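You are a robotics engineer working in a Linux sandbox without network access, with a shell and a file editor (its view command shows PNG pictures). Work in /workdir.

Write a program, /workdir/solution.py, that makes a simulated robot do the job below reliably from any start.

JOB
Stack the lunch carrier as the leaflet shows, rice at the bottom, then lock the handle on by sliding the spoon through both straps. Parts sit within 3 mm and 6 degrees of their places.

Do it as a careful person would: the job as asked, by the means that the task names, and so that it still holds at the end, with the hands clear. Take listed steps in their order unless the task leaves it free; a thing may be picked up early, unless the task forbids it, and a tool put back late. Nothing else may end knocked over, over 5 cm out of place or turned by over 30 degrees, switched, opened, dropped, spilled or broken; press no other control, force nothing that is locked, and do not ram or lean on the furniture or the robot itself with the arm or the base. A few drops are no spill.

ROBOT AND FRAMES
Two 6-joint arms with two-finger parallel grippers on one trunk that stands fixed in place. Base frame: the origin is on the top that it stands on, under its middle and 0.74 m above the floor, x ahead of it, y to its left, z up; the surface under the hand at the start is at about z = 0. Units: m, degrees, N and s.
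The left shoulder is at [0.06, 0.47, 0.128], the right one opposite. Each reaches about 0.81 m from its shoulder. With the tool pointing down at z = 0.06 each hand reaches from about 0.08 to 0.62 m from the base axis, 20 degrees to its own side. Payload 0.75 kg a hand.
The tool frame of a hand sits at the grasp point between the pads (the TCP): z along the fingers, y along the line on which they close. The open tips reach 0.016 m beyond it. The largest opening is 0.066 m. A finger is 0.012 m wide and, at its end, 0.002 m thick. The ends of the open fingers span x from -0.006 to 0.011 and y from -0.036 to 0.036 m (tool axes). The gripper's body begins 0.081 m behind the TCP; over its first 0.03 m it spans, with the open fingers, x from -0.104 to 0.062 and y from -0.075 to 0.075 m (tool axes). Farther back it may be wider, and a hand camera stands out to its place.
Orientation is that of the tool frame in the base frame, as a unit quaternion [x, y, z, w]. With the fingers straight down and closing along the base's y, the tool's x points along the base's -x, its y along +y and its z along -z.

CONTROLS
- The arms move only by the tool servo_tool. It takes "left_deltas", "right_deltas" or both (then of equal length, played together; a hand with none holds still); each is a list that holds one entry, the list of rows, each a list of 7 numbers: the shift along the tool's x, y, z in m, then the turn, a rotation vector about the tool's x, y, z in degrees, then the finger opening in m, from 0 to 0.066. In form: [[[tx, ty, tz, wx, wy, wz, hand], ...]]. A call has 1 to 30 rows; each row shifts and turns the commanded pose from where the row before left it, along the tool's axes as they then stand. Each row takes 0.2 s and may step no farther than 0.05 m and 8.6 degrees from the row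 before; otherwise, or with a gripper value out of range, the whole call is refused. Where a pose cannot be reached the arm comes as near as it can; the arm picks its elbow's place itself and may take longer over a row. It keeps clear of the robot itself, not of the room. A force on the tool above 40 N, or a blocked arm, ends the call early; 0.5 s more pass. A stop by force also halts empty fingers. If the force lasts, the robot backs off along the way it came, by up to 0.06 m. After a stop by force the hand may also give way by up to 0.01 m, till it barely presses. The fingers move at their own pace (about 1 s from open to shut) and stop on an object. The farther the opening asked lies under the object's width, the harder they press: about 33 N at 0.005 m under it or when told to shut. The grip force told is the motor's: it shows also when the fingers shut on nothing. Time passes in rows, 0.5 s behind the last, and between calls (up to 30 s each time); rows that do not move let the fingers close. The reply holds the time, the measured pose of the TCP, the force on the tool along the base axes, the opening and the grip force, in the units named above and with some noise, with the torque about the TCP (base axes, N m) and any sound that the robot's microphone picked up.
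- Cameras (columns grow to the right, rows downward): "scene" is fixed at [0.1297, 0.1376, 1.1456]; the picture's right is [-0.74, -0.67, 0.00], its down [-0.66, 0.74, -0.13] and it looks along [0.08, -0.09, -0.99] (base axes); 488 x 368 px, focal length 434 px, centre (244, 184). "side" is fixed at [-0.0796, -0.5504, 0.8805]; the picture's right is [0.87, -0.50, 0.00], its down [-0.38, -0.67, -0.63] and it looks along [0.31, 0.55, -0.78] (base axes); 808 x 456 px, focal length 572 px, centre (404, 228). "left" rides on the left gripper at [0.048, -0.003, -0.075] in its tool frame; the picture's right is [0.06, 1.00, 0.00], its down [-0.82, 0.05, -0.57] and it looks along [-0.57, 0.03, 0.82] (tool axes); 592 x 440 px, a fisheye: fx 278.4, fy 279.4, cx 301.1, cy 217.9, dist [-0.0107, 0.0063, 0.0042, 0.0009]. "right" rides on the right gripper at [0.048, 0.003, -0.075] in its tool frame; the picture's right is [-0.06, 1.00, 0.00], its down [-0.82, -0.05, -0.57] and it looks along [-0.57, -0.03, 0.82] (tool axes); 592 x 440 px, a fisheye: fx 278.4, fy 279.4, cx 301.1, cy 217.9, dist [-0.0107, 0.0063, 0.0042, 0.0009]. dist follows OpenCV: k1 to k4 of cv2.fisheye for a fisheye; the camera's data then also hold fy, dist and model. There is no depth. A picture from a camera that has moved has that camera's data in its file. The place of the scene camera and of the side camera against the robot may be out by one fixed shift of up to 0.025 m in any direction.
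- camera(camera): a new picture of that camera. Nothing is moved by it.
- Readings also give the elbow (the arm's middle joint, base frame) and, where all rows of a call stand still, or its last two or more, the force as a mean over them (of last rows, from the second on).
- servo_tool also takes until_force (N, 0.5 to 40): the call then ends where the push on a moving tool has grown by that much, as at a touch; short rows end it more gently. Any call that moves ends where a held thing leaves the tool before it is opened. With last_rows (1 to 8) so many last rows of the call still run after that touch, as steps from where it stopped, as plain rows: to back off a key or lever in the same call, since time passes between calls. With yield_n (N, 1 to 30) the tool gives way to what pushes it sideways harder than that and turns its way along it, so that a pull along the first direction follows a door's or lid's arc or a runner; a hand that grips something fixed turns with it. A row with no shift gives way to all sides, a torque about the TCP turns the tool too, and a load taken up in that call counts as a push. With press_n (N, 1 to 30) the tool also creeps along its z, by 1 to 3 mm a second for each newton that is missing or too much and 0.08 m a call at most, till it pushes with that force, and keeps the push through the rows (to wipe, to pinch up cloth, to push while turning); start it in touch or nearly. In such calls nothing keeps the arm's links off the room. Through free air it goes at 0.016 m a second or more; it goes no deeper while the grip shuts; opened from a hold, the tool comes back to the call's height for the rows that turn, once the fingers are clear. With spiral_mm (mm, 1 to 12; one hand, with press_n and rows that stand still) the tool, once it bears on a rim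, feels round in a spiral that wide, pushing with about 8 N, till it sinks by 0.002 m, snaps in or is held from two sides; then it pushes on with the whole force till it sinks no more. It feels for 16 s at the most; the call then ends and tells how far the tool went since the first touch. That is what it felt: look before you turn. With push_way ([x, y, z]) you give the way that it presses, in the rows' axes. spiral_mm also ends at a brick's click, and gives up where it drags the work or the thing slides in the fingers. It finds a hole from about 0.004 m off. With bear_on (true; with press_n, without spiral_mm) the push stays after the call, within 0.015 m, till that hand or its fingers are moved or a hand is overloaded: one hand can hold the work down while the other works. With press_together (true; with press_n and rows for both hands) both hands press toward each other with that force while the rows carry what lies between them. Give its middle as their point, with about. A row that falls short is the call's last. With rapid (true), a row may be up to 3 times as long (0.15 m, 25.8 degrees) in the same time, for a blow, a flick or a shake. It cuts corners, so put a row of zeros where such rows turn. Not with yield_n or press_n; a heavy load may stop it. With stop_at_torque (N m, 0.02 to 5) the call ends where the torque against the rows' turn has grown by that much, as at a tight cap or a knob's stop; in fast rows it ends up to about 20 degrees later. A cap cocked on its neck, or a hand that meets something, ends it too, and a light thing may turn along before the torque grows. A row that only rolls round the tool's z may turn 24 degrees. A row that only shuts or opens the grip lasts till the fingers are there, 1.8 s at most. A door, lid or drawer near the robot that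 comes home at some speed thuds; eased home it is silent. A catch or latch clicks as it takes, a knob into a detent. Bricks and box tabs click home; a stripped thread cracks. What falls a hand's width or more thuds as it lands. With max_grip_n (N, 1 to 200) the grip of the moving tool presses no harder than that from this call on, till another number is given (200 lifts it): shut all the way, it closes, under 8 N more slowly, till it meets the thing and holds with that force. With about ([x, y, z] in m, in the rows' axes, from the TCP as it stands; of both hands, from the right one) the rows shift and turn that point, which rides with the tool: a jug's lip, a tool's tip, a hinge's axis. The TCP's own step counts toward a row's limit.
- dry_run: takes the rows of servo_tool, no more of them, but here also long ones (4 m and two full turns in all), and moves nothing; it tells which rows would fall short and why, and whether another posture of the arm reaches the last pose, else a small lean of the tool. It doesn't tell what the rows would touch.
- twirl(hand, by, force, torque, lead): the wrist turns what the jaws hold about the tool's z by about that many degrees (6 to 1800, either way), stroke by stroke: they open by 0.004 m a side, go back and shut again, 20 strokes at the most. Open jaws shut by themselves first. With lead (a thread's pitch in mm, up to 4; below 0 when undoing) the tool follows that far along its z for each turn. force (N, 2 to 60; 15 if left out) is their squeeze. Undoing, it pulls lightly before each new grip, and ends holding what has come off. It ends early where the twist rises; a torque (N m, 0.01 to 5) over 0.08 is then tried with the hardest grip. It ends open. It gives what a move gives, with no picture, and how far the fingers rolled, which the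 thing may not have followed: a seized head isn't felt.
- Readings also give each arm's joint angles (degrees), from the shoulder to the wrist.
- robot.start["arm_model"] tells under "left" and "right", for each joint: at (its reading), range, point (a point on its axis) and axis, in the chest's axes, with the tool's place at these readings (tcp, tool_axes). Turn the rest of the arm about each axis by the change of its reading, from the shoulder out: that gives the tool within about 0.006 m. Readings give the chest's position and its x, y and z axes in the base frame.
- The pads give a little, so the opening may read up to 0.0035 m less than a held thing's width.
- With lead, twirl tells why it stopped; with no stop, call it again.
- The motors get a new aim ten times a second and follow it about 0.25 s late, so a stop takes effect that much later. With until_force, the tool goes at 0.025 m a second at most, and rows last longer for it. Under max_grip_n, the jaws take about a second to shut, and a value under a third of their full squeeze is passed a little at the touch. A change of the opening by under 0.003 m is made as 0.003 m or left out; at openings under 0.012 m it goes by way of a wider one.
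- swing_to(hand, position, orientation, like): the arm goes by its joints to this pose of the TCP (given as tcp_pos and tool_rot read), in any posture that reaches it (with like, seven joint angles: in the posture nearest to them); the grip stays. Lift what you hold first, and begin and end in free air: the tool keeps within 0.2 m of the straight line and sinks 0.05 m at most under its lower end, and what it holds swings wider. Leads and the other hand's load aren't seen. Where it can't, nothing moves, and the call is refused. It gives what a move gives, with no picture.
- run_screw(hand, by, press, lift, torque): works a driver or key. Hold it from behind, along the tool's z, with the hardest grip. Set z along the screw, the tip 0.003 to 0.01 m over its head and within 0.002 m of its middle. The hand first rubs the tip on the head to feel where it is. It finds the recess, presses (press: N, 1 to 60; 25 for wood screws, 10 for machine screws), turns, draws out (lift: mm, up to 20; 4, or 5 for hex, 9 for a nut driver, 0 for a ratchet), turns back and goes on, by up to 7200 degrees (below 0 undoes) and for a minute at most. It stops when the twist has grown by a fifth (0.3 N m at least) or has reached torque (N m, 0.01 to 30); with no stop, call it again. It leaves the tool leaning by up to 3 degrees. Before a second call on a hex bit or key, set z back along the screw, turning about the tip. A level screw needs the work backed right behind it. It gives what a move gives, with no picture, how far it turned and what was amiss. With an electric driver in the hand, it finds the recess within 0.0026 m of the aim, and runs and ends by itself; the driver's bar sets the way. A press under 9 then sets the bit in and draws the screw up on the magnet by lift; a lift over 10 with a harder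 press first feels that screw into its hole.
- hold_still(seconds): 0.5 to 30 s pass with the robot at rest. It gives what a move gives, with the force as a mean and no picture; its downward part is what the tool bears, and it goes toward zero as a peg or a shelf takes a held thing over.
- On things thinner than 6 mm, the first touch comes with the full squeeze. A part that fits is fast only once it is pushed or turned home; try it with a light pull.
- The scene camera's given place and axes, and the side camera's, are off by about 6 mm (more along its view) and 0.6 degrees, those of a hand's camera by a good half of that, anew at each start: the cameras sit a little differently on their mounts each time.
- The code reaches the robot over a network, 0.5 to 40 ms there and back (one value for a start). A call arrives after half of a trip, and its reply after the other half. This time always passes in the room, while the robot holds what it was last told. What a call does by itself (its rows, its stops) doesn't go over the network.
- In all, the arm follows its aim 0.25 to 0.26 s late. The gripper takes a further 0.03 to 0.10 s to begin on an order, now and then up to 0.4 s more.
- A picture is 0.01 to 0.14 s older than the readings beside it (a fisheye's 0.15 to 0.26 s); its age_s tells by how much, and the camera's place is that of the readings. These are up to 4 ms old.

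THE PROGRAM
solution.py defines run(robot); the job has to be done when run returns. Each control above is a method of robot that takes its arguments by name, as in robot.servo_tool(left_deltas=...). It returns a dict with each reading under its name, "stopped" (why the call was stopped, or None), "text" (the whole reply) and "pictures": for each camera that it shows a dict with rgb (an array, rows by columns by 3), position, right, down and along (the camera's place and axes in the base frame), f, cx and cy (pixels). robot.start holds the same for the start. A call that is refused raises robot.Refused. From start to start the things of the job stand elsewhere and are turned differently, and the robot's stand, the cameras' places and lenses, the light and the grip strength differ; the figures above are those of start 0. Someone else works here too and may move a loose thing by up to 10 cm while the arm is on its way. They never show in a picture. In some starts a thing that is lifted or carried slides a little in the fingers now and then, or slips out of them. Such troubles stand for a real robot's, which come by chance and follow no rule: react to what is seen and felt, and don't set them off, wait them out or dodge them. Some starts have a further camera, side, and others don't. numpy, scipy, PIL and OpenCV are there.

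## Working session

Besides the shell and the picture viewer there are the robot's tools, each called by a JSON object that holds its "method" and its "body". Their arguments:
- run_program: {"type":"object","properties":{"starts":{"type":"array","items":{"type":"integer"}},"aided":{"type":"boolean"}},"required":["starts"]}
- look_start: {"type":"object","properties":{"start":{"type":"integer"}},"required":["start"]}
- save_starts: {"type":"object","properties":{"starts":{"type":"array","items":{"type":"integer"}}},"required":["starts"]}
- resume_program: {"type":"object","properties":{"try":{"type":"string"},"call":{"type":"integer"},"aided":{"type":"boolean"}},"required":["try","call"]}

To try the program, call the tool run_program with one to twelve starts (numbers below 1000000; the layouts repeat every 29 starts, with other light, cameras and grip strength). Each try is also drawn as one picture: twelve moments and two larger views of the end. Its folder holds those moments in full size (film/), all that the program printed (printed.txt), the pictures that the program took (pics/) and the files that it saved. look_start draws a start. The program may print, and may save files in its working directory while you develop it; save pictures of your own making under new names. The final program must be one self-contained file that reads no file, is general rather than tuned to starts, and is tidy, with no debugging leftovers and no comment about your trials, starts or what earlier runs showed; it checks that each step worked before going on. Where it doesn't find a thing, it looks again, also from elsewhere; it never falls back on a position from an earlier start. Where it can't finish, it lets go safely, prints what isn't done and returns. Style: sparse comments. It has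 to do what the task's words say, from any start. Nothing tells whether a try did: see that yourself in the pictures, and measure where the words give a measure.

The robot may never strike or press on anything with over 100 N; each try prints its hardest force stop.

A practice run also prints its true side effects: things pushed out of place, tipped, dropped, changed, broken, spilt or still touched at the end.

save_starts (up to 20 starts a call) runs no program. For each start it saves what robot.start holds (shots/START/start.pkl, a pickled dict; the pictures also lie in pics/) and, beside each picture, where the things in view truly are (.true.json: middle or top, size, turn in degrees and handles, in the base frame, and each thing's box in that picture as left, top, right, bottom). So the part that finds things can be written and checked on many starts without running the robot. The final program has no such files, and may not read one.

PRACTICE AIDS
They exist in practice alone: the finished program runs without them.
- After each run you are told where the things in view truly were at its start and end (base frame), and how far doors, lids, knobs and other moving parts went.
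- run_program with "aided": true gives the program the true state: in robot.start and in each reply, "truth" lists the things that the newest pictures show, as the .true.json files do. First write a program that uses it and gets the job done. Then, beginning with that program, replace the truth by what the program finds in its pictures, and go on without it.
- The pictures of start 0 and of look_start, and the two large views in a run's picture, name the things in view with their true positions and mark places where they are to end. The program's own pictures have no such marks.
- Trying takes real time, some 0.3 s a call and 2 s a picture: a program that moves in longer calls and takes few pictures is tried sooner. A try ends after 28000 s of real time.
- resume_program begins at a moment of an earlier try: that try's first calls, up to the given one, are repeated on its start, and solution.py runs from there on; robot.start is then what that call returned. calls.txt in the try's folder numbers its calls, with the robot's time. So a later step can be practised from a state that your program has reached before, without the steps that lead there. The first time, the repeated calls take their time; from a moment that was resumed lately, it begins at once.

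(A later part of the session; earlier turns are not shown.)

```bash
cd /workdir && cat src/i_handler.py src/e_arm.py
```

```text
PAD = 0.004
MOVED = np.r_[0.012, 0.012, 0.002, 2 * DEG, 2 * DEG, 8 * DEG]
SLID = spread(3, 4)
BUILT = spread(0.7, 0.5)


def pinch(point, closing, depth, lean=0.0, roll=0.0):
    """A grip on a point that lies depth beyond the TCP, closing along a bearing; lean turns it about that line, roll across it."""
    return pose(point) @ turned(EZ, closing - 90) @ DOWN @ turned(EY, lean) @ turned(EX, roll) @ pose((-PAD, 0, -depth))


def rim_grips(offsets):
    return [(abs(offset) / 10 + abs(lean) / 6,
             pinch(0.0528 * heading(side + offset) + 0.045 * EZ, side + offset + flip, 0.003, lean))
            for side in (90, 270) for offset in offsets for flip in (0, 180) for lean in (0, -10, 10)]


# For each shape, the grips to choose from as (cost, tool pose in the shape's frame).
GRIPS = {
    TIER: rim_grips((0, -6, 6, -12, 12)),
    FRAME: [(abs(lean) / 10, pinch((x, 0, 0.226), closing, 0.0, lean))
            for x in (-0.0593, 0.0593) for closing in (0, 180) for lean in (0, -15, 15, -30, 30)],
    LID: [(lean / 10, pinch((0, 0, 0.019), closing, 0.009, lean)) for closing in range(0, 360, 15) for lean in (15, 22, 29, 36)],
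    HANDLE: [(abs(roll) / 10, pinch((0, 0, 0.05), closing, 0.002, 0, roll)) for closing in (0, 180) for roll in range(-42, 43, 6)],
    SPOON: [(abs(lean) / 10, pinch((0.0783, 0, 0.002), 270, 0.008, lean)) for lean in (0, -10, 10)]}
RELAY_GRIPS = {
    **GRIPS,
    TIER: rim_grips((0, -20, 20, -40, 40)),
    SPOON: [(0, pinch((x, 0, 0.0015), closing, 0.01)) for x in (0.015, 0.025, 0.035) for closing in (90, 270)]}
OPENINGS = {TIER: 0.026, FRAME: 0.03, LID: 0.046, HANDLE: 0.044, SPOON: 0.048}
WIDTHS = {TIER: (0.0015, 0.007), FRAME: (0.001, 0.007), LID: (0.016, 0.026), HANDLE: (0.009, 0.018), SPOON: (0.007, 0.031)}


def grips(arm, thing):
    low, high = WIDTHS[thing.shape]
    return low < arm.opening < high


class Handler(Scout):
    """Takes things up and sets them down."""

    handled, misses = None, 0

    def merit(self, arm, tools, thing):
        """How comfortably an arm takes each row of tool poses; below zero it cannot."""
        q = arm.joints(np.array(tools))
        merit = np.minimum(leeway(q).min(1) - 1, 10)
        may_graze = 0.006 if thing.shape is SPOON else 0
        for i in np.flatnonzero(merit > 0):
            merit[i] = min(merit[i], 1000 * (self.room(arm, q[i], thing, OPENINGS[thing.shape]).min() + may_graze))
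        return merit

    def choose(self, arm, thing, T, choice, courses):
        """The best of a choice of grips on a thing at T, and the course (poses of the thing) that it allows; or None."""
        standoff = 0.062 if thing.shape is FRAME else 0.08
        picks = self.merit(arm, [[T @ G, backed(T @ G, standoff), raised(T @ G, standoff)] for _, G in choice], thing)
        options = []
        for (cost, G), pick in zip(choice, picks):
            if pick > 0:
                for course, place in zip(courses, self.merit(arm, [[P @ G for P in course] for course in courses], thing)):
                    if place > 0:
                        options.append((min(pick, place) + 0.2 * (pick + place) - cost + self.rng.normal(0, 0.2), G, course))
        return max(options, key=lambda option: option[0])[1:] if options else None

    def spots(self, thing, margin):
        """Points where a thing can stand free, wholly on the table or on a board."""
        points = block(np.arange(0.12, 0.44, 0.01), np.arange(-0.36, 0.5, 0.01), [0.01])
        footprint = max(0.058, np.hypot(*thing.shape.balls[:, :2].T).max() - 0.01)
        off_edge = footprint + (0.02 if thing.shape is FRAME else 0.002)
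        free = np.min([np.linalg.norm(points - p * (1, 1, 0), axis=1) - r
                       for p, r in ((EZ, 0.08), (self.left.shoulder, 0.14), (self.right.shoulder, 0.14))], 0) > footprint
        rests = np.zeros(len(points))
        for other in self.things:
            local = carry(inv(levelled(other.pose())), points)
            if other.shape is BOARD:
                beyond = np.abs(local[:, :2]) - other.shape.pieces[0].points[:, :2].max(0)
                inside = beyond.max(1) < -off_edge
                free &= inside | (np.linalg.norm(beyond.clip(0), axis=1) > off_edge)
                rests[inside] = BOARD.level
            elif other is not thing:
                free &= np.linalg.norm(local[:, None, :2] - other.shape.balls[:, :2], axis=2).min(1) > footprint + margin
        return np.c_[points[:, :2], rests - min(0, thing.shape.balls[:, 2].min())][free]

    def park(self, arm):
        outward = heading(-25 if arm is self.left else 25)
        self.travel(arm, pointing(arm.shoulder * (1, 1, 0) + 0.3 * outward + 0.22 * EZ, bearing(outward)))

    def take(self, arm, thing, grip):
        """Brings the open fingers round a thing in stages, looking whether it is still there, and shuts them."""
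        note('take', thing.name, arm.side, 'q', (arm.joints(thing.pose() @ grip) / DEG).round())
        self.handled = thing
        stages = (0.062, 0.04, 0.0) if thing.shape is FRAME else (0.08, 0.03, 0.0)
        self.travel(arm, backed(thing.pose() @ grip, stages[0]))
        arm.grip(OPEN)
        for before, distance in zip(stages, stages[1:]):
            fit = self.see(self.picture(arm), thing, slack=MOVED)
            if not fit.good or fit.jumped and (fit.share < 0.45 or np.linalg.norm(fit.shift[:3]) > 0.008):
                raise Trouble(f'the {thing.name} is not where it was')
            arm.grip(OPENINGS[thing.shape])
            if distance == 0:
                arm.settle(backed(thing.pose() @ grip, before - 0.005), 0.002, 2)
            arm.glide(backed(thing.pose() @ grip, distance))
        arm.settle(thing.pose() @ grip, 0.0014, 3)
        arm.grip(0.0)
        note('gripped', arm.opening)
        self.misses = 0 if grips(arm, thing) else self.misses + 1
        if self.misses:
            raise Trouble(f'the fingers have missed the {thing.name}')
        if thing.parent is None:
            thing.home = thing.pose()
        arm.held, arm.grasp, arm.pivot = thing, grip, carry(grip, (PAD, 0, 0.006))
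        thing.put(arm.tool, thing.pose(), BUILT)
        thing.loosen(SLID, arm.pivot)

    def slacks(self, thing):
        """How far a thing may have slid, first a little and then a lot."""
        return SLID, 3 * SLID

    def sees_load(self, arm, view):
        """Measures how the held thing sits in the fingers."""
        arm.held.loosen(spread(0.2, 0.3), arm.pivot)
        return grips(arm, arm.held) and any(self.see(view, arm.held, 0.33, slack, arm.pivot).good for slack in self.slacks(arm.held))

    def check_load(self, arm):
        if not self.sees_load(arm, self.picture(arm)):
            raise Trouble(f'the {arm.held.name} is not seen in the fingers')

    def let_go(self, arm, parent, T, sigma):
        thing, arm.held = arm.held, None
        thing.put(parent, T, sigma)
        arm.grip(OPENINGS[thing.shape])
        arm.retreat(0.055 if thing.shape is FRAME else 0.032)

    def set_down(self, arm, T):
        thing = arm.held
        self.travel(arm, arm.holding(raised(T, 0.03)))
        self.sees_load(arm, self.picture(arm))
        arm.glide(arm.holding(raised(T, 0.008)))
        arm.settle(arm.holding(raised(T, 0.008)), 0.002, 2)
        arm.glide(arm.holding(raised(T, -0.002)), 0.004, free=False)
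        self.let_go(arm, None, T, UPRIGHT if thing.shape is FRAME else LYING)
        self.see(self.picture(arm), thing)

    def put_back(self, arm):
        """Sets the held thing down where it was taken or, if the hand cannot be there, nearby."""
        home, spots = arm.held.home, self.spots(arm.held, 0.03)
        spots = spots[np.argsort(np.linalg.norm(spots - home[:3, 3], axis=1))[:300:10]]
        places = [home] + [flat(*spot, yaw_of(home) + turn) for spot in spots for turn in (0, 40, -40, 90, -90)]
        merit = self.merit(arm, [[arm.holding(raised(P, height)) for height in (0.03, 0.015)] for P in places], arm.held)
        self.set_down(arm, places[np.argmax(merit > 0)])


class Trouble(Exception):
    pass


DOWN = pose(R=np.diag([-1.0, 1.0, -1.0]))
FLANGE = pose((0.1997, 0, 0)) @ turned(EY, -90) @ DOWN
UPPER_ARM, FOREARM = np.array([0.06, 0, 0.3]), 0.3
AXES = (2, 1, 1, 0, 1, 0)
LOWEST = np.array([-100, -44, 29, -100, 12, -166]) * DEG
HIGHEST = np.array([100, 66, 165, 100, 122, 166]) * DEG
WOBBLE = spread(0.8, 0.3)
OPEN = 0.066


def hinge(axis, angles):
    T = np.tile(np.eye(4), (*np.shape(angles), 1, 1))
    i, j = (axis + 1) % 3, (axis + 2) % 3
    T[..., i, i] = T[..., j, j] = np.cos(angles)
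    T[..., j, i], T[..., i, j] = np.sin(angles), -np.sin(angles)
    return T


def links(shoulder, q):
    """The frames of the six joints and of the tool, for one posture or many."""
    before = (pose(shoulder), np.eye(4), pose(UPPER_ARM) @ turned(EY, -90), np.eye(4), pose(EX * FOREARM), np.eye(4))
    T, frames = np.eye(4), []
    for j, (axis, step) in enumerate(zip(AXES, before)):
        T = T @ step @ hinge(axis, q[..., j])
        frames.append(T)
    return frames + [T @ FLANGE]


def posture(shoulder, T):
    """The joint angles for one tool pose or many; out of reach the arm is taken as stretched."""
    hand = T @ inv(FLANGE)
    x, y, z = np.moveaxis(hand[..., :3, 3] - shoulder, -1, 0)
    a, b, d = np.linalg.norm(UPPER_ARM), FOREARM, np.sqrt(x * x + y * y + z * z)
    bent = np.arctan2(UPPER_ARM[0], UPPER_ARM[2])
    waist = np.arctan2(y, x)
    upper = np.arctan2(np.hypot(x, y), z) - np.arccos(np.clip((a * a + d * d - b * b) / (2 * a * d), -1, 1)) - bent
    elbow = np.pi - np.arccos(np.clip((a * a + b * b - d * d) / (2 * a * b), -1, 1)) + bent
    M = hinge(1, np.pi / 2 - upper - elbow) @ hinge(2, -waist) @ hand
    return np.stack([waist, upper, elbow, np.arctan2(M[..., 1, 0], -M[..., 2, 0]), np.arccos(M[..., 0, 0].clip(-1, 1)),
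                     np.arctan2(M[..., 0, 1], M[..., 0, 2])], -1)


def leeway(q):
    """Degrees that the nearest joint has left."""
    return np.minimum(q - LOWEST, HIGHEST - q).min(-1) / DEG


def eased(count):
    return (1 - np.cos(np.pi * np.arange(1, count + 1) / count)) / 2


def hand_balls(opening):
    """Balls (x, y, z, radius) round the gripper; the first four are its fingers' ends."""
    half = opening * 500
    finger = [(4, half + 1, 10, 6), (2, half + 5, -8, 12), (8, half + 12, -32, 15), (-10, half + 12, -38, 16),
              (10, half + 16, -60, 21), (-10, half + 16, -62, 20), (-3, 53, -96, 26), (-3, 20, -98, 29)]
    body = [(48, 0, -82, 19), (-78, 0, -100, 30), (-45, 0, -122, 30), (0, 0, -135, 36), (0, 0, -170, 36)]
    return mm([(x, side * y, z, r) for x, y, z, r in finger for side in (-1, 1)] + body)


def moved(T, balls):
    centres = balls[:, :3] @ np.swapaxes(T[..., :3, :3], -1, -2) + T[..., None, :3, 3]
    return np.concatenate([centres, np.broadcast_to(balls[:, 3:], (*centres.shape[:-1], 1))], -1)


class Lag:
    """Learns how far each joint rests from its aim: an offset, sag under the hand and under a tier, friction, and a local rest."""

    def __init__(self):
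        self.weights = DEG * np.array([[0, 0, 0, 0.1, 0, 0], [-0.8, 2.6, 0.3, 0, 1.6, 0], [0.5, -1.3, 1.1, 0.2, 0.6, 0],
                                       [0, -3, 6, 0.15, 0, 0], [0, 5, 6, 0.15, 0, 0], [0, 0, 0, 0.15, 0, 0]])
        self.local = 0.3 * DEG
        self.P = np.array([np.diag(DEG * np.array([0.3, 1.5, tier, 0.1, 0.4, 0.3])) ** 2 for tier in (0, 0.4, 0.6, 4, 4, 4)])

    @staticmethod
    def terms(q, way, load):
        frames = links(np.zeros(3), q)

        def levers(point):
            return np.array([T[:3, axis] @ np.cross(EZ, point - T[:3, 3]) for axis, T in zip(AXES, frames)])

        hand = levers((frames[4][:3, 3] + frames[6][:3, 3]) / 2)
        tier = levers(carry(frames[6], load.local[:3, 3])) if load and load.shape is TIER else np.zeros(6)
        return np.stack([np.ones(6), hand, tier, -way, -way * np.abs(hand), np.ones(6)], 1) * np.abs(way)[:, None]

    def expect(self, terms):
        return (terms * self.weights).sum(1)

    def fade(self, travel):
        keep = np.exp(-travel / (25 * DEG))
        self.weights[:, -1] *= keep
        self.P[:, -1] *= keep
        self.P[:, :, -1] *= keep
        self.P[:, -1, -1] += self.local ** 2 * (1 - keep ** 2)

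    def learn(self, terms, lag):
        linked = np.einsum('jab,jb->ja', self.P, terms)
        gain = linked / ((linked * terms).sum(1) + (0.18 * DEG) ** 2)[:, None]
        self.weights += gain * (lag - self.expect(terms)).clip(-DEG, DEG)[:, None]
        self.P -= gain[:, :, None] * linked[:, None]


class Arm:
    """One arm: its readings, its errors as the filter knows them, and its motions in true poses."""

    def __init__(self, world, side):
        self.world, self.side, self.belief = world, side, world.belief
        start = world.robot.start
        self.shoulder = np.add(start['chest position'], start['arm_model'][side]['point'][1])
        self.errors = np.zeros(9)
        self.block = self.belief.join(self, np.r_[np.array([1.5, 0.7, 0.7, 3.5, 0.9, 2.0]) * DEG, 0.003, 0.003, 0.002])
        self.tool = Node(self.belief, self, np.eye(4), WOBBLE)
        self.q = None
        self.read(start)
        self.command, self.asked = self.reading, None
        self.lag = Lag()
        self.blank = View(start['pictures'][side])
        self.blank.clear[self.blank.silhouette(finger_shape(OPEN), self.reading, 10)] = 0
        self.mount = inv(self.reading) @ self.blank.T
        self.camera = Node(self.belief, self.tool, self.mount, np.r_[0.004, 0.003, 0.005, np.full(3, 0.4 * DEG)])
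        self.fingers = Node(self.belief, self.tool, np.eye(4), np.zeros(6), name='fingers')
        self.held = None

    def read(self, reply):
        self.opening = reply[self.side + '_opening']
        self.stands_at(pose(reply[self.side + '_tcp_pos'], Rotation.from_quat(reply[self.side + '_tool_rot']).as_matrix()))

    def stands_at(self, reading):
        q = posture(self.shoulder, reading)
        if self.q is not None:
            keep = np.exp(-np.linalg.norm(q - self.q) / (50 * DEG))
            self.tool.local = nudged(np.eye(4), keep * gap(self.tool.local, np.eye(4)))
            self.belief.fade(self.tool.block, keep)
            self.tool.loosen(WOBBLE * np.sqrt(1 - keep ** 2))
        self.reading, self.q = reading, q
        self.correct(0)

    def correct(self, step):
        self.errors = self.errors + step
        self.frames = self.true_links(self.q)

    def true_links(self, q):
        return links(self.shoulder + self.errors[6:], q + self.errors[:6])

    def pose(self):
        return self.frames[-1]

    def slopes(self, point):
        H = np.zeros((6, len(self.belief.P)))
        own = H[:, self.block]
        for j, (axis, T) in enumerate(zip(AXES, self.frames)):
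            own[:, j] = np.r_[np.cross(T[:3, axis], point - T[:3, 3]), T[:3, axis]]
        own[:3, 6:] = np.eye(3)
        return H

    def joints(self, T):
        return posture(self.shoulder + self.errors[6:], T @ inv(self.tool.local)) - self.errors[:6]

    def balls(self, q, opening=None):
        frames = self.true_links(q)
        forearm = mm([(x, 0, 0, 36) for x in range(0, 301, 50)])
        upper = mm([(0, 0, z, 45) for z in (0, 80, 160, 240)])
        hand = hand_balls(self.opening if opening is None else opening)
        return np.concatenate([moved(frames[-1] @ self.tool.local, hand), moved(frames[2], forearm), moved(frames[1], upper)], -2)

    def servo(self, rows):
        for i in range(0, len(rows), 30):
            try:
                reply = self.world.robot.servo_tool(**{self.side + '_deltas': [rows[i:i + 30]]})
            except self.world.robot.Refused as refusal:
                self.command = self.reading
                raise Trouble(f'the {self.side} arm refuses a move: {refusal}')
            for arm in self.world.arms:
                arm.read(reply)
            if reply['stopped']:
                self.command = self.reading
                raise Trouble(f'the {self.side} arm {reply["stopped"]}')

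    def play(self, path, free=True):
        """Goes through postures, one a row, with each joint's aim led by as much as it trails."""
        resting = self.q - posture(self.shoulder, self.command)
        way, anchor, rows = np.zeros(6), self.q, []
        for q in path:
            goes = np.abs(q - anchor) > 0.05 * DEG
            self.lag.fade(np.linalg.norm(q - anchor) + 0.75 * DEG / len(path))
            way, anchor = np.where(goes, np.sign(q - anchor), way), np.where(goes, q, anchor)
            terms = self.lag.terms(anchor, way, self.held)
            aim = links(self.shoulder, anchor - np.where(way, self.lag.expect(terms), resting))[-1]
            step = inv(self.command) @ aim
            turn = rotvec(step[:3, :3])
            count = int(max(np.linalg.norm(step[:3, 3]) / 0.048, np.linalg.norm(turn) / (8.3 * DEG))) + 1
            for k in range(count):
                shift = spin(-turn * k / count) @ step[:3, 3] / count
                rows.append([*map(float, shift), *map(float, turn / count / DEG), self.asked])
            self.command = aim
        before = self.q
        self.servo(rows + [[0.0] * 6 + [self.asked]])
        note('move', self, before, path, way, free)
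        if free:
            self.lag.learn(terms, self.q - posture(self.shoulder, self.command))

    def line(self, start, goal, pace):
        d = gap(goal, start)
        count = int(1.6 * max(np.linalg.norm(d[:3]) / pace, np.linalg.norm(d[3:]) / (300 * pace * DEG))) + 2
        return self.joints(scatter(start, eased(count)[:, None] * d))

    def glide(self, goal, pace=0.012, free=True):
        """Takes the tool straight to a pose, by pace metres a row at most; free says that it touches nothing."""
        path = self.line(self.tool.pose(), goal, pace)
        if leeway(path[-1]) < min(-4, leeway(self.q)):
            raise Trouble(f'a pose is out of the {self.side} arm\'s reach')
        self.play(path, free)

    def withdraw(self, goal, pace):
        """Takes the tool straight out of a touch, as far toward a pose as it can go."""
        self.play(self.line(self.tool.pose(), goal, pace), free=False)

    def retreat(self, distance):
        self.withdraw(backed(self.tool.pose(), distance), 0.012)

    def miss(self, goal):
        """How far the load, or else the fingers' ends, are from where a pose would have them; height counts less."""
        points = carry(self.held.local, self.held.shape.balls[:, :3]) if self.held else hand_balls(self.opening)[:4, :3]
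        return np.linalg.norm((carry(goal, points) - carry(self.tool.pose(), points)) * (1, 1, 0.6), axis=1).max()

    def settle(self, goal, within, tries):
        for _ in range(tries):
            if self.miss(goal) < within:
                return
            self.glide(goal, 0.005)

    def pause(self):
        self.servo([[0.0] * 6 + [self.asked]] * 2)

    def grip(self, opening):
        if opening != self.asked:
            self.asked = float(opening)
            self.pause()

    def holding(self, T):
        """The tool pose that puts the held thing at T."""
        return T @ inv(self.held.local)
```

```bash
cd /workdir && cat src/f_world.py src/h_scout.py; cat kin.py; cat kall.sh lg.sh hl.sh
```

```text
# Kept clear of: the robot's own pole and arm bases, and the table's far side.
POLE = mm([(0, 0, 25, 58)] + [(-0.45 * z, 0, z, 36) for z in range(70, 500, 45)])
BASES = mm([(60, y, z, r) for y in (-470, 470) for z, r in ((25, 88), (115, 60))])
FAR_SIDE = Shape([Piece(mm(np.vstack([block((500, 800), (-210, 370), [0]), block((630, 800), (-210, 370), [270])])))])
FIT_ERROR = np.diag(spread(0.35, 0.25) ** 2)


class World:
    """The arms and the things, with the means to look at them and to move among them."""

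    def __init__(self, robot):
        self.robot, self.belief, self.rng = robot, Belief(), np.random.default_rng(0)
        self.things, self.floor = [], 0.0
        self.arms = self.left, self.right = Arm(self, 'left'), Arm(self, 'right')

    def other(self, arm):
        return self.right if arm is self.left else self.left

    def add(self, name, shape, T, sigma):
        self.things.append(Node(self.belief, None, T, sigma, shape, name))
        return self.things[-1]

    def named(self, name):
        return next((t for t in self.things if t.name == name), None)

    @contextmanager
    def above(self, floor):
        """Keeps the arms above a height while it is not known what stands on the table."""
        before, self.floor = self.floor, floor
        try:
            yield
        finally:
            self.floor = before

    def picture(self, arm):
        view = View(self.robot.camera(camera=arm.side)['pictures'][arm.side])
        arm.stands_at(view.T @ inv(arm.mount))
        view.arm, view.reading = arm, arm.reading
        view.balls = self.other(arm).balls(self.other(arm).q)[2:]
        arm.fingers.shape = finger_shape(arm.opening)
        if arm.asked == OPEN:
            self.see(view, arm.fingers)
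        view.T = arm.camera.pose()
        view.clear[view.silhouette(arm.fingers.shape, arm.tool.pose(), 4)] = 0
        view.maps = {}
        return view

    def screen(self, view, thing):
        view.screens = [(t.shape, t.pose()) for t in self.things if t is not thing and t.shape is not BOARD]

    def compare(self, view, thing):
        """A thing's best fit in a picture, with the slopes and the covariance of its pose against the camera."""
        T, camera = thing.pose(), view.arm.camera
        view.T = camera.pose()
        self.screen(view, thing)
        H = thing.slopes(T[:3, 3]) - camera.slopes(T[:3, 3])
        about = lever(-T[:3, :3] @ thing.shape.middle)
        covariance = H @ self.belief.P @ H.T + about @ FIT_ERROR @ about.T
        return locate(view, thing.shape, T, covariance), H, covariance

    def see(self, view, thing, need=0.3, slack=None, about=None):
        """Fits a thing in a picture and tells the filter; with slack the thing may have moved."""
        fit, H, covariance = self.compare(view, thing)
        fit.jumped = False
        if slack is not None and fit.extent >= 25:
            steady = self.belief.P.copy()
            thing.loosen(slack, about)
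            loose = self.compare(view, thing)
            if loose[0].extent >= 25 and loose[0].share > max(need, 1.12 * fit.share + 0.02):
                fit, H, covariance = loose
                fit.jumped = True
            else:
                self.belief.P = steady
        note('see', view, thing, fit)
        fit.good = fit.extent >= 25 and fit.share >= need
        if fit.good:
            about = lever(thing.pose()[:3, 3] - fit.centre)
            damp = np.linalg.inv(np.eye(6) + fit.information @ about @ FIT_ERROR @ about.T)
            pull = (fit.information + np.linalg.inv(covariance)) @ fit.shift
            self.belief.update(H, damp @ fit.information, damp @ pull)
        return fit

    def room(self, arm, q, ignore=None, opening=None, keep_off=()):
        """How near the arm and its load come to anything, for many postures."""
        balls = arm.balls(q, opening)[:, :-4]
        if arm.held:
            load = moved(arm.true_links(q)[-1] @ arm.tool.local @ arm.held.local, arm.held.shape.balls)
            balls = np.concatenate([balls, load], 1)
        points, radii = balls[..., :3], balls[..., 3]
        nearest = points[..., 2] - self.floor
        others = np.vstack([POLE, BASES, self.other(arm).balls(self.other(arm).q), *keep_off])
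        apart = np.linalg.norm(points[..., None, :] - others[:, :3], axis=-1) - others[:, 3]
        nearest = np.minimum(nearest, apart.min(-1) - 0.015)
        nearest = np.minimum(nearest, FAR_SIDE.distance(points) + 0.02)
        for thing in self.things:
            if thing is not arm.held and thing is not ignore:
                local = carry(inv(thing.pose()), points)
                near = np.linalg.norm(local - thing.shape.middle, axis=-1) < thing.shape.radius + 0.08
                if near.any():
                    nearest[near] = np.minimum(nearest[near], thing.shape.distance(local[near]))
        return (nearest - radii).min(1)

    def travel(self, arm, goal):
        path = Route(self, arm, goal).postures(0.025 if arm.held else 0.04)
        if path is None:
            raise Trouble(f'the {arm.side} arm has no free way')
        arm.play(path)


class Route:
    """A free way to a pose, in arcs about the shoulder that keep a load level."""

    def __init__(self, world, arm, goal):
        self.world, self.arm = world, arm
        self.upright = pose(R=(arm.held.local if arm.held else inv(DOWN))[:3, :3])
        self.ends = a, b = np.array([self.coordinates(arm.tool.pose()), self.coordinates(goal)])
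        q = np.array([arm.q, arm.joints(goal)])
        roll = q[1, 5] - q[0, 5]
        b[6] = a[6] - roll + wrap(b[6] - a[6] + roll, 2 * np.pi)
        self.rooms, self.spare = world.room(arm, q) - 0.002, min(0, leeway(q).min() - 1)

    def coordinates(self, T):
        """Bearing, radius and height, then lean and twist."""
        d, level = T[:3, 3] - self.arm.shoulder * (1, 1, 0), T @ self.upright
        waist, yaw = np.arctan2(d[1], d[0]), yaw_of(level) * DEG
        lean = rotvec((hinge(2, -waist) @ level @ hinge(2, waist - yaw))[:3, :3])
        return np.r_[waist, np.hypot(d[0], d[1]), d[2], lean, yaw - waist]

    def joints(self, c):
        T = np.tile(np.eye(4), (len(c), 1, 1))
        T[:, :3, :3], T[:, 0, 3], T[:, 2, 3] = spin(c[:, 3:6]), c[:, 1], c[:, 2]
        return self.arm.joints(pose(self.arm.shoulder * (1, 1, 0)) @ hinge(2, c[:, 0]) @ T @ hinge(2, c[:, 6]) @ inv(self.upright))

    @staticmethod
    def length(c, d):
        return np.linalg.norm((c - d) * (0.4, 1, 1, 0.12, 0.12, 0.12, 0.06), axis=-1)

    def tolls(self, c):
        """What a metre costs at each place: more near things, and without limit where the arm cannot be."""
        q = self.joints(c)
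        room = self.world.room(self.arm, q)
        least = np.minimum(0.012, (self.rooms + 0.02 * self.length(c[:, None], self.ends)).min(1))
        return np.where((leeway(q) >= self.spare) & (room >= least), 1 + (np.maximum(0, 0.03 - room) / 0.008) ** 2, np.inf)

    def cost(self, c, d):
        places = np.linspace(c, d, int(self.length(c, d) / 0.008) + 3)
        smooth = np.abs(np.diff(self.joints(places), axis=0)).max() < 25 * DEG
        return (self.length(c, d) + 0.02) * self.tolls(places).mean() if smooth else np.inf

    def search(self, count):
        rng, (a, b) = self.world.rng, self.ends
        places = between(a, b, rng.uniform(-0.6, 1.6, count).clip(0, 1))
        places[:, 3:6] *= rng.uniform(0, 3, (count, 1)).clip(0, 1)
        places[:, :3] += rng.normal(0, (0.15, 0.04, 0.05), (count, 3)) * (rng.random((count, 3)) < 0.5)
        places[:, 1:3] = np.where(rng.random((count, 2)) < 0.5, places[:, 1:3], rng.uniform((0.22, 0.09), (0.46, 0.36), (count, 2)))
        places = np.vstack([a, b, places[self.tolls(places) < 2.5]])
        lengths = self.length(places[:, None], places) + 0.02
        costs, known, doubt = lengths.copy(), np.eye(len(places), dtype=bool), np.zeros(len(places))
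        for _ in range(2 * count):
            way = shortest(costs * (1 + lengths / 0.1) + ~known * (doubt + doubt[:, None]))
            legs = [(i, j) for i, j in zip(way, way[1:]) if not known[i, j]]
            for i, j in legs or combinations(way, 2):
                costs[i, j] = costs[j, i] = self.cost(places[i], places[j])
                known[i, j] = known[j, i] = True
                doubt[[i, j]] += 0.05 * np.isinf(costs[i, j])
            if not legs:
                return places[shortest(np.where(known, costs, np.inf))]
        return []

    def postures(self, pace):
        """One posture a row, coming to rest at each corner; None where no way is found."""
        way = self.ends if self.cost(*self.ends) < 1.3 * self.length(*self.ends) + 0.05 else []
        for count in (200, 600):
            way = way if len(way) else self.search(count)
        legs = [between(c, d, eased(int(1.57 * max(self.length(c, d), 0.2 * np.abs(c - d)[3:].max()) / pace) + 2))
                for c, d in zip(way, way[1:])]
        return self.joints(np.vstack(legs)) if legs else None


def between(a, b, t):
    return a + t[:, None] * (b - a)


def shortest(costs):
    """The nodes on the cheapest way from node 0 to node 1."""
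    total, before = dijkstra(costs, indices=1, return_predecessors=True)
    way = [0] if np.isfinite(total[0]) else []
    while way and way[-1] != 1:
        way.append(before[way[-1]])
    return way


TABLE = block(np.arange(0.12, 0.53, 0.025), np.arange(-0.42, 0.63, 0.025), [0.03])
OVER_FRAME, OVER_PARTS = 0.25, 0.06


def pointing(p, yaw, lean=0.0, toward=0.0):
    """A tool pose with the fingers down, tipped by lean degrees toward a bearing."""
    return pose(p) @ turned(heading(toward - 90), lean) @ turned(EZ, yaw) @ DOWN


class Scout(World):
    """Chooses where to look from, and finds what is missing."""

    def vantage(self, arm, points, worth, distances, leans, towards=(0, 360), upward=2, keep_off=()):
        """Takes a hand to where its camera shows the most worth among points; returns how well each is shown."""
        rng, count, camera = self.rng, 3000, arm.blank
        toward, lean = rng.uniform(*towards, count) * DEG, rng.uniform(*leans, count) * DEG
        T = hinge(2, toward) @ hinge(1, -lean) @ hinge(2, rng.uniform(0, 2 * np.pi, count)) @ DOWN
        aim = points[rng.choice(len(points), count, p=worth / worth.sum())]
        T[:, :3, 3] = aim - T[:, :3, 2] * rng.uniform(*distances, (count, 1))
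        q = arm.joints(T)
        fit = (leeway(q) > 4) & (T[:, 2, 3] > self.floor + 0.04)
        eyes, q, T = T[fit] @ arm.camera.local, q[fit], T[fit]
        rays = points - eyes[:, None, :3, 3]
        quality = np.minimum(1, (distances[0] + 0.08) / np.linalg.norm(rays, axis=-1)) * np.abs(unit(rays)[..., 2]) ** upward
        quality *= camera.clear[camera.index(camera.lens(rays @ eyes[:, :3, :3]))]
        ease = 1 - 0.04 * np.abs(q - arm.q).sum(1) - 0.5 * np.maximum(0, q[:, 1] - 20 * DEG)
        best = np.argsort(-(quality @ worth) * ease)[:900]
        best = best[self.room(arm, q[best], opening=OPEN, keep_off=keep_off) > 0.022][:30]
        camera.balls = np.vstack([self.other(arm).balls(self.other(arm).q), *keep_off])
        camera.screens = [(t.shape, t.pose()) for t in self.things if t.shape is not BOARD]
        for i in best:
            camera.T = eyes[i]
            quality[i] *= camera.shows(points + 0.004 * unit(eyes[i, :3, 3] - points))
        for i in sorted(best, key=lambda i: -(quality[i] @ worth) * ease[i])[:6]:
            path = Route(self, arm, T[i]).postures(0.04)
            if path is not None:
                arm.play(path)
                arm.grip(OPEN)
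                return quality[i]
        raise Trouble(f'the {arm.side} hand finds no place to look from')

    def scan(self, arm, worth, count):
        """Pictures of the table that between them cover what is worth seeing; worth is used up."""
        views = []
        for _ in range(count):
            worth *= 1 - 0.6 * self.vantage(arm, TABLE, worth, (max(0.16, self.floor + 0.02), 0.33), (0, 28))
            views.append(self.picture(arm))
        return views

    def survey(self):
        for arm in self.arms:
            T = arm.tool.pose()
            outward = bearing(T[:3, 3] - arm.shoulder)
            higher = (pointing((*T[:2, 3], 0.3), yaw_of(T @ DOWN), lean, outward) for lean in range(0, 45, 3))
            arm.grip(OPEN)
            arm.glide(next((P for P in higher if leeway(arm.joints(P)) > 2), T), 0.02)
        worths = [np.where(side * TABLE[:, 1] > 0.06 * side - 0.1, 1.0, 0.02) for side in (1, -1)]
        finder = Finder(self, [])
        for count in (4, 2, 2, 2, 2):
            with self.above(OVER_PARTS if self.named('frame') else OVER_FRAME):
                for arm, worth in zip(self.arms, worths):
                    finder.views += self.scan(arm, worth, count)
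            if not self.things:
                finder.find_pots()
            missing = [name for name in ('frame', *SHAPES) if not (self.named(name) or finder.search(name))]
            if not missing:
                return
        if any(SHAPES[name] is not BOARD for name in missing):
            raise Trouble('not found: ' + ', '.join(missing))

    def lookers(self, thing):
        """The empty hands, the nearer one first."""
        empty = [arm for arm in self.arms if not arm.held]
        return sorted(empty, key=lambda arm: np.linalg.norm(thing.pose()[:3, 3] - arm.shoulder))

    def face(self, arm, thing):
        points = carry(thing.pose(), thing.shape.balls[:, :3])
        self.vantage(arm, points, np.ones(len(points)), (0.14, 0.3), (10, 60), upward=0)

    def look_at(self, arm, thing):
        self.face(arm, thing)
        return self.picture(arm)

    def find_again(self, thing):
        """Looks for a thing that has left its place, first near it, then all over the table."""
        away, hands = np.linalg.norm(TABLE[:, :2] - thing.pose()[:2, 3], axis=1), self.lookers(thing)
        for hand, reach in ((0, 0.09), (0, 0.14), (-1, 0.2), (0, 0.5), (-1, 0.5)):
            with self.above(OVER_FRAME if thing.shape is FRAME else OVER_PARTS):
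                views = self.scan(hands[hand], np.exp(-0.5 * (away / reach) ** 2), 3)
            if Finder(self, views).search(thing.name):
                return
        raise Trouble(f'the {thing.name} is not found again')
from dev import *
import dev, traceback
class Fake:
    Refused=RuntimeError
    def __init__(s,n):
        s.start=pickle.load(open(f'shots/{n}/start.pkl','rb')); s.r=dict(s.start); s.r['stopped']=None; s.rows=0; s.job=None; s.worst=1; s.truth={}
        for f in glob.glob(f'shots/{n}/pics/*.true.json'):
            j=json.load(open(f))
            for t in (j if isinstance(j,list) else j['things']): s.truth[t['name']+('' if 'board' not in t['name'] else ' L' if t['centre'][1]>0 else ' R')]=t
    def servo_tool(s,**kw):
        side='left' if 'left_deltas' in kw else 'right'; rows=kw[side+'_deltas'][0]
        T=pose(s.r[side+'_tcp_pos'],Rotation.from_quat(s.r[side+'_tool_rot']).as_matrix())
        for r in rows: T=T@pose(r[:3],spin(np.array(r[3:6])*DEG))
        s.rows+=len(rows)+2.5
        s.r[side+'_tcp_pos'],s.r[side+'_tool_rot']=T[:3,3],Rotation.from_matrix(T[:3,:3]).as_quat()
        o=rows[-1][6]; s.r[side+'_opening']=o if o>0 else np.mean(WIDTHS[s.job.handled.shape])
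        return s.r
Lag.expect=lambda s,t: np.zeros(6)
Lag.learn=lambda s,t,l: None
class OK: good=True; jumped=False; share=.6; extent=200; surprise=0; shift=np.zeros(6); found=np.ones(3)*50; shown=np.ones(3)*80
class KJob(Job):
    def picture(s,arm):
        s.pics+=1; v=arm.blank; v.arm=arm; v.T=arm.camera.pose(); return v
    def see(s,view,thing,*a,**k): return OK
    def find_again(s,thing): thing.put(None,s.was[thing.name],BUILT)
    def take(s,arm,thing,g): s.was={thing.name:thing.pose()}; return super().take(arm,thing,g)
    def survey(s):
        s.pics=0; s.robot.job=s
        for a in s.arms: a.grip(OPEN); a.glide(pointing((*a.tool.pose()[:2,3],.3),0,20,bearing(a.tool.pose()[:3,3]-a.shoulder)))
        for n in SHAPES:
            k={'board':'board L','other board':'board R'}.get(n,n); c=[t for m,t in s.robot.truth.items() if k in m]
            if not c: raise KeyError(n)
            T=true_pose(c[0])
            if n==s.robot.shove: T=pose(s.robot.by)@T
            s.add(n,SHAPES[n],T,BUILT)
NOWAY=[]
_p=Route.postures
def postures(s,pace):
    t=time.time(); p=_p(s,pace)
    if p is not None:
        r=s.world.room(s.arm,p)
        if r.min()<min(r[0],r[-1],.016)-.003: dev.note(f'tight{r.min()*1000:.0f}')
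    else: dev.note("noway"); NOWAY.append((s,s.arm.q.copy(),s.joints(s.ends)))
    if time.time()-t>4: dev.note(f'slow{time.time()-t:.0f}')
    return p
Route.postures=postures
def one(n,shove=None,by=None,verbose=False):
    log=[]
    def note(*a):
        if a[0]=='TROUBLE' and sum('TROUBLE' in l for l in log)>1: raise KeyError
        if a[0] in('rel','see','gripped','move','centred'): return
        log.append(f'{a[1][:4]}:{a[2][0]}' if a[0]=='take' and not verbose else ' '.join(map(str,a)))
    dev.note=note; r=Fake(n); r.shove,r.by=shove,by; t=time.time(); j=KJob(r)
    try: j.do(); j.leave(); res='ok' if j.stacked==8 else 'FAIL'
    except Exception as e: res='FAIL '+repr(e)+' '+'>'.join(f.name for f in traceback.extract_tb(e.__traceback__)[2:])
    F=j.named('frame')
    print(n,res,f'{time.time()-t:.0f}s rows{r.rows*.2:.0f}s pics{j.pics}',F and F.pose()[:2,3].round(2),('\n' if verbose else ' ').join(log[1:]),flush=True); return j
if __name__=='__main__':
    for n in sys.argv[1:]: one(int(n))
#!/bin/bash
cd /workdir; export OMP_NUM_THREADS=1 OPENBLAS_NUM_THREADS=1
python kin.py $(seq 0 2 28) > /tmp/k1.txt 2>&1 &  python kin.py $(seq 1 2 28) > /tmp/k2.txt 2>&1; wait
cat /tmp/k1.txt /tmp/k2.txt | grep "^[0-9]" | sort -n | sed 's/ pics[0-9]*//; s/ rows[0-9]*s//; s/fram:l rice:l//; s/lid:r hand:r spoo:r//; s/koot:l bean:l beet:l//; s/\[0\.\([0-9]*\) *\(-\?\)0\.\([0-9 ]*\)\]/\1,\2\3/' | cut -c1-170
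#!/bin/bash
# short log: last REL of each run of RELs, no 'see' lines
for d in "$@"; do echo "== $d"; grep -v "^  [lr]#" runs/$d/log.txt | sed -n '/surveyed/,$p' | grep -v "gripped\|surveyed" | awk '/REL /{l=$0; next} {if(l)print l; l=""; print} END{if(l)print l}' | sed 's/ q \[.*//; s/ frame t0//; s/ err.*//' | cut -c1-170; done
#!/bin/bash
# log from the handle on
for d in "$@"; do echo "== $d"; grep -v "^  [lr]#" runs/$d/log.txt | sed -n '/take handle/,$p' | grep -v gripped | awk '/centred/{print l, $0; l=""; next} /REL /{l=$0; next} {if(l)print l; l=""; print} END{if(l)print l}' | sed 's/ q \[.*//; s/ frame t0//; s/ err[^ ]*//; s/ \[[0-9]* [0-9]*s\] centred/ C/; s/REL //; s/ 229\. *\]/]/' | cut -c1-140; done
```

```bash
cd /workdir && ./hl.sh 024_start2916; ./lg.sh 024_start2917 024_start2915 024_start2900
```

```text
== 024_start2916
[328 611s] take handle right
[353 653s] handle est [0.3,0.6,279.6] y0.0 t0.4 true [0.3,-1.0,279.0] y0 t1 C 0 [  0.   0. 252.] [ 0.2  0.5 -1.6]
[364 663s] handle est [-0.1,0.0,259.1] y-0.2 t0.2 true [0.3,-1.0,259.0] y0 t0 C 1 [  0.    0.  229.7] [-0.2 -0.1  0.2]
[368 667s] handle est [-1.4,-1.4,257.1] y-0.1 t2.6 true [-1.3,-2.5,257.0] y0 t3
[369 673s] take spoon right
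[461 775s] spoon est [-23.0,-0.3,231.9] y-0.1 t0.1 true [-21.5,-1.4,232.0] y0 t1 C 0 [-23.4   0.  232.3] [ 0.4 -0.3 -0.4]
[467 779s] handle est [-1.3,-1.9,257.4] y0.0 t3.1 true [-1.3,-2.5,257.0] y0 t3
[468 785s] TROUBLE the handle is out of reach
[474 792s] handle est [-1.2,-1.8,257.4] y-0.0 t3.1 true [-1.3,-2.5,257.0] y0 t3
[475 797s] TROUBLE the handle is out of reach
[481 802s] handle est [-0.8,-1.8,257.4] y0.0 t3.3 true [-1.3,-2.5,257.0] y0 t3
[482 807s] TROUBLE the handle is out of reach
[488 811s] handle est [-0.9,-1.7,257.5] y0.0 t3.1 true [-1.3,-2.5,257.0] y0 t3
[489 815s] TROUBLE the handle is out of reach
[495 821s] handle est [-1.0,-1.8,257.4] y-0.1 t3.2 true [-1.3,-2.5,257.0] y0 t3
[496 827s] TROUBLE the handle is out of reach
[502 834s] handle est [-1.1,-1.8,257.4] y0.0 t3.1 true [-1.3,-2.5,257.0] y0 t3
[503 840s] TROUBLE the handle is out of reach
[513 850s] spoon est [-22.8,-1.2,230.3] y-0.0 t0.6 true [-21.5,-1.4,230.0] y0 t3
[515 859s] end real 1304 cpu 169
== 024_start2917
[24 74s] take frame left
[43 110s] take rice left
[96 188s] REL rice est [0.2,0.3,25.9] y-0.2 t0.3 true [0.9,0.4,27.0] y0 t0
[98 197s] take sambar left
[147 278s] REL sambar est [0.3,1.0,66.0] y0.1 t0.3 true [0.6,1.3,67.0] y-1 t0
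[149 286s] take kootu left
[203 366s] REL kootu est [0.4,1.0,107.0] y0.2 t0.5 true [0.5,1.3,107.0] y0 t0
[205 374s] take beans left
[251 441s] REL beans est [0.4,1.0,145.4] y-0.2 t0.2 true [1.8,0.8,147.0] y0 t0
[253 448s] take beetroot left
[298 516s] REL beetroot est [0.5,0.9,183.2] y0.5 t5.2 true [-0.4,0.9,187.0] y0 t0
[298 516s] TROUBLE the beetroot does not sit in its place
[307 537s] take lid right
[343 593s] REL lid est [-0.8,-0.8,217.1] y-45.1 t0.5 true [-0.9,-0.4,216.0] y67 t0
[344 599s] take handle right
[372 639s] REL handle est [-0.3,-0.3,280.9] y-0.1 t0.1 true [-0.9,-0.4,281.0] y0 t0
[372 639s] centred 0 [  0.   0. 252.] [ 0.3  0.3 -0.6]
[385 652s] REL handle est [-0.6,-0.2,258.3] y0.0 t0.2 true [-0.9,-0.4,258.0] y0 t0
[385 652s] centred 3 [  0.    0.  229.7] [ 0.6  0.2 -0.9]
[389 655s] REL handle est [-0.5,2.1,257.5] y-0.2 t3.7 true [-0.8,1.8,257.0] y0 t4
[390 660s] take spoon right
[407 692s] REL spoon est [206.9,7.0,172.1] y-1.7 t43.2 true [216.0,0.4,187.0] y1 t41
[407 692s] TROUBLE a pose is out of the right arm's reach
[427 725s] search spoon [0.62,0.62,0.61]
[428 735s] take spoon right
[487 807s] REL spoon est [23.1,-0.1,233.4] y-0.2 t0.2 true [21.5,0.5,232.0] y0 t1
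[487 807s] centred 1 [-23.4   0.  232.3] [0.3 0.1 0.9]
[493 811s] REL handle est [-0.4,1.9,257.7] y0.1 t3.3 true [-0.8,1.8,257.0] y0 t3
[494 816s] take handle right
[515 848s] REL handle est [-0.3,-0.6,258.9] y-0.3 t0.0 true [0.0,0.0,259.0] y0 t0
[515 848s] centred 4 [  0.    0.7 229.7] [ 0.3 -0.1 -0.3]
[523 856s] REL spoon est [22.9,-0.2,231.6] y0.0 t0.2 true [21.9,-0.5,231.0] y0 t0
[526 868s] end real 1336 cpu 172
== 024_start2915
[24 77s] take frame left
[43 112s] take rice left
[101 196s] REL rice est [1.1,-0.6,25.8] y-1.4 t0.1 true [0.5,-0.9,27.0] y0 t0
[104 209s] take sambar right
[125 249s] take sambar left
[141 283s] STOP stopped in row 23 (left hand): the held thing left the tool; the commanded pose is now the measured one
[141 283s] TROUBLE the left arm stopped in row 23 (left hand): the held thing left the tool; the commanded pose is now the measured one
[153 300s] search sambar [0.69,0.69,0.21]
[154 309s] take sambar left
[198 382s] REL sambar est [-0.3,-0.9,65.7] y0.0 t0.1 true [-1.2,-1.9,67.0] y0 t0
[200 390s] take kootu left
[233 450s] REL kootu est [-0.5,-1.2,106.5] y0.0 t0.1 true [-1.2,-1.9,107.0] y0 t0
[235 458s] take beans left
[247 479s] STOP stopped in row 7 (left hand): the held thing left the tool; the commanded pose is now the measured one
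[247 479s] TROUBLE the left arm stopped in row 7 (left hand): the held thing left the tool; the commanded pose is now the measured one
[259 497s] search beans [0.74,0.74,0.54]
[260 503s] take beans left
[265 513s] TROUBLE the beans is not where it was
[276 528s] search beans [0.7,0.69,0.41]
[277 532s] take beans left
[317 595s] REL beans est [0.2,-0.7,146.5] y-0.1 t0.2 true [0.0,-0.0,147.0] y0 t0
[319 602s] take beetroot left
[362 674s] REL beetroot est [-0.5,-1.0,186.3] y0.0 t0.3 true [-0.9,-0.5,187.0] y0 t0
[364 682s] take lid right
[407 743s] REL lid est [-1.9,-0.7,216.9] y74.9 t0.7 true [-2.2,-0.1,216.0] y85 t0
[408 748s] take handle right
[436 790s] REL handle est [0.1,-0.0,280.9] y-0.3 t0.2 true [0.0,-0.0,281.0] y0 t0
[436 790s] centred 0 [  0.   0. 252.] [ 0.  -0.1 -0.4]
[445 799s] REL handle est [-0.9,0.1,258.6] y-0.2 t0.1 true [-1.4,0.4,259.0] y0 t0
[445 799s] centred 4 [  0.    0.  229.7] [-0.9  0.1 -0.3]
[449 802s] REL handle est [-1.2,-0.1,258.0] y-0.1 t0.2 true [-1.4,0.4,258.0] y0 t0
[450 806s] take spoon right
[512 886s] REL spoon est [-23.0,0.7,231.6] y0.1 t0.0 true [-22.5,0.9,231.0] y0 t0
[512 886s] centred 0 [-23.4   0.  232.3] [ 0.4  0.7 -0.7]
[522 895s] REL spoon est [-22.9,0.4,231.4] y0.1 t0.2 true [-22.5,0.9,231.0] y0 t0
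[524 903s] end real 1296 cpu 173
== 024_start2900
[24 74s] take frame left
[43 110s] take rice left
[101 196s] REL rice est [0.4,-0.2,25.9] y0.3 t0.3 true [0.0,0.0,27.0] y0 t0
[104 210s] take sambar right
[124 249s] take sambar left
[174 324s] REL sambar est [-0.0,0.5,66.1] y-0.2 t0.2 true [-0.4,0.9,67.0] y0 t0
[176 333s] take kootu left
[218 398s] REL kootu est [0.5,0.6,106.1] y0.3 t0.3 true [-0.4,0.9,107.0] y0 t0
[220 405s] take beans left
[256 463s] REL beans est [0.7,-0.2,145.8] y0.0 t0.2 true [0.9,0.4,147.0] y0 t0
[258 470s] take beetroot left
[294 538s] REL beetroot est [1.8,-0.2,186.1] y-0.3 t0.2 true [1.3,-0.5,187.0] y0 t0
[296 546s] take lid right
[336 603s] REL lid est [2.3,1.4,216.9] y-15.3 t0.6 true [0.5,1.3,216.0] y-82 t0
[337 607s] take handle right
[362 649s] REL handle est [-0.3,0.3,281.3] y0.0 t0.3 true [-1.3,0.5,281.0] y0 t0
[362 649s] centred 0 [  0.   0. 252.] [ 0.3 -0.4  0.2]
[375 661s] REL handle est [0.2,-0.1,258.0] y0.1 t0.3 true [-0.9,-0.4,258.0] y0 t0
[375 661s] centred 6 [  0.    0.  229.7] [-0.1 -0.  -0.8]
[379 666s] REL handle est [0.0,-0.2,257.6] y0.1 t0.1 true [-0.9,-0.4,258.0] y0 t0
[380 670s] take spoon right
[434 739s] REL spoon est [49.4,0.3,231.7] y0.1 t0.2 true [46.6,0.2,232.0] y0 t2
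[437 742s] TROUBLE the carrier is not where it was
[494 807s] REL spoon est [23.5,-0.2,232.7] y0.1 t0.4 true [21.9,-0.5,232.0] y1 t1
[494 807s] centred 0 [-23.4   0.  232.3] [-0.1  0.2  0.6]
[504 819s] REL spoon est [22.9,-0.1,231.1] y0.7 t0.2 true [21.9,-0.5,231.0] y1 t0
[506 830s] end real 1326 cpu 173
```

```bash
cd /workdir && sed -n '/take spoon/,/search spoon/p' runs/024_start2917/log.txt | cut -c1-220 | head -60; cat runs/024_start2917/printed.txt | tail; ls runs/024_start2917 | head -30
```

```text
[390 660s] take spoon right q [ 22.  22.  98.   4.  59. -69.]
  r#393 spoon s0.74 e163 u5 d2.5/1.5
  r#396 spoon s0.74 e185 u3 d1.3/0.2
[399 677s] gripped 0.0283
  r#401 spoon s0.81 e131 u22 d25.9/17.9
  l#403 frame s0.52 e146 u1 d1.1/0.2
  l#403 handle s0.60 e261 u1 d0.1/0.5
  r#407 spoon s0.10 e130 u1 d0.8/0.2
  r#407 spoon s0.52 e60 u15 d70.3/43.3 JUMP
  l#407 frame s0.53 e139 u1 d0.4/0.1
  l#407 handle s0.65 e260 u1 d0.3/0.3
  l#407 spoon s0.06 e55 u0 d1.3/0.7
  r#407 frame s0.33 e155 u1 d2.2/0.2
  r#407 handle s0.44 e80 u1 d0.9/0.1
[407 692s] REL spoon est [206.9,7.0,172.1] y-1.7 t43.2 true [216.0,0.4,187.0] y1 t41 frame t0 err[5.0,-4.0]
[407 692s] TROUBLE a pose is out of the right arm's reach
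  r#410 spoon s0.41 e45 u0 d0.7/0.4
  r#412 spoon s0.34 e45 u7 d8.5/0.8 JUMP
  r#418 spoon s0.59 e68 u2 d4.3/2.2
  l#420 frame s0.47 e263 u1 d0.5/0.2
  l#420 handle s0.73 e89 u0 d0.2/0.1
[427 725s] search spoon [0.62,0.62,0.61]
[428 735s] take spoon right q [ 21.  21. 101.   1.  59. -74.]
  r#430 spoon s0.70 e158 u8 d1.4/2.7
  r#433 spoon s0.68 e186 u2 d0.3/0.6
[437 750s] gripped 0.0283
  r#439 spoon s0.71 e164 u1 d1.8/1.6
  l#441 frame s0.43 e166 u1 d1.2/0.1
  l#441 handle s0.60 e230 u1 d0.2/0.3
  r#445 spoon s0.61 e165 u4 d1.0/0.5
  l#445 frame s0.43 e174 u0 d0.3/0.1
  l#445 handle s0.62 e231 u0 d0.1/0.2
  l#445 spoon s0.67 e126 u11 d3.7/0.7
  r#445 frame s0.22 e152 u1 d1.4/0.3
  r#445 handle s0.43 e72 u3 d2.3/0.3
[445 764s] REL spoon est [198.6,-0.8,239.8] y0.1 t0.3 true [197.6,0.2,238.0] y0 t1 frame t0 err[5.0,-4.0]
  r#449 spoon s0.65 e164 u1 d0.5/0.1
  l#449 frame s0.42 e175 u0 d0.4/0.1
  l#449 handle s0.62 e230 u0 d0.1/0.2
  l#449 spoon s0.63 e113 u2 d0.8/0.3
  r#449 frame s0.32 e133 u2 d0.7/0.2
  r#449 handle s0.41 e69 u0 d0.2/0.1
[449 768s] REL spoon est [200.1,0.2,241.9] y-0.2 t0.3 true [200.4,1.4,240.0] y0 t1 frame t0 err[5.0,-4.0]
  r#452 spoon s0.68 e162 u4 d1.2/0.7
  l#452 frame s0.42 e174 u0 d0.4/0.1
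  l#452 handle s0.62 e230 u0 d0.0/0.1
  l#452 spoon s0.58 e119 u0 d0.3/0.1
  r#452 frame s0.32 e134 u2 d0.6/0.3
  r#452 handle s0.42 e72 u0 d0.2/0.1
[452 771s] REL spoon est [180.8,-0.6,242.1] y0.2 t1.2 true [180.7,1.7,240.0] y1 t1 frame t0 err[5.0,-4.0]
  r#455 spoon s0.70 e161 u2 d0.7/0.5
  l#455 frame s0.42 e175 u0 d0.4/0.1
  l#455 handle s0.63 e230 u0 d0.1/0.1
  l#455 spoon s0.63 e133 u0 d0.4/0.1
  r#455 frame s0.34 e126 u1 d0.9/0.1
  r#455 handle s0.44 e76 u1 d0.5/0.1
[455 774s] REL spoon est [167.6,0.3,240.7] y0.0 t1.2 true [167.7,1.7,239.0] y1 t1 frame t0 err[5.0,-4.0]
  r#458 spoon s0.69 e160 u1 d0.6/0.4
  l#458 frame s0.42 e174 u0 d0.3/0.1
  l#458 handle s0.62 e230 u0 d0.1/0.1
the beetroot does not sit in its place
a pose is out of the right arm's reach
the carrier is stacked and locked
calls.txt
film
film.png
fit_020.jpg
fit_023.jpg
fit_026.jpg
fit_029.jpg
fit_040.jpg
fit_042.jpg
fit_045.jpg
fit_048.jpg
fit_053.jpg
fit_055.jpg
fit_060.jpg
fit_065.jpg
fit_068.jpg
fit_074.jpg
fit_078.jpg
fit_082.jpg
fit_086.jpg
fit_089.jpg
fit_092.jpg
fit_096.jpg
fit_102.jpg
fit_105.jpg
fit_112.jpg
fit_114.jpg
fit_119.jpg
fit_126.jpg
fit_129.jpg
```

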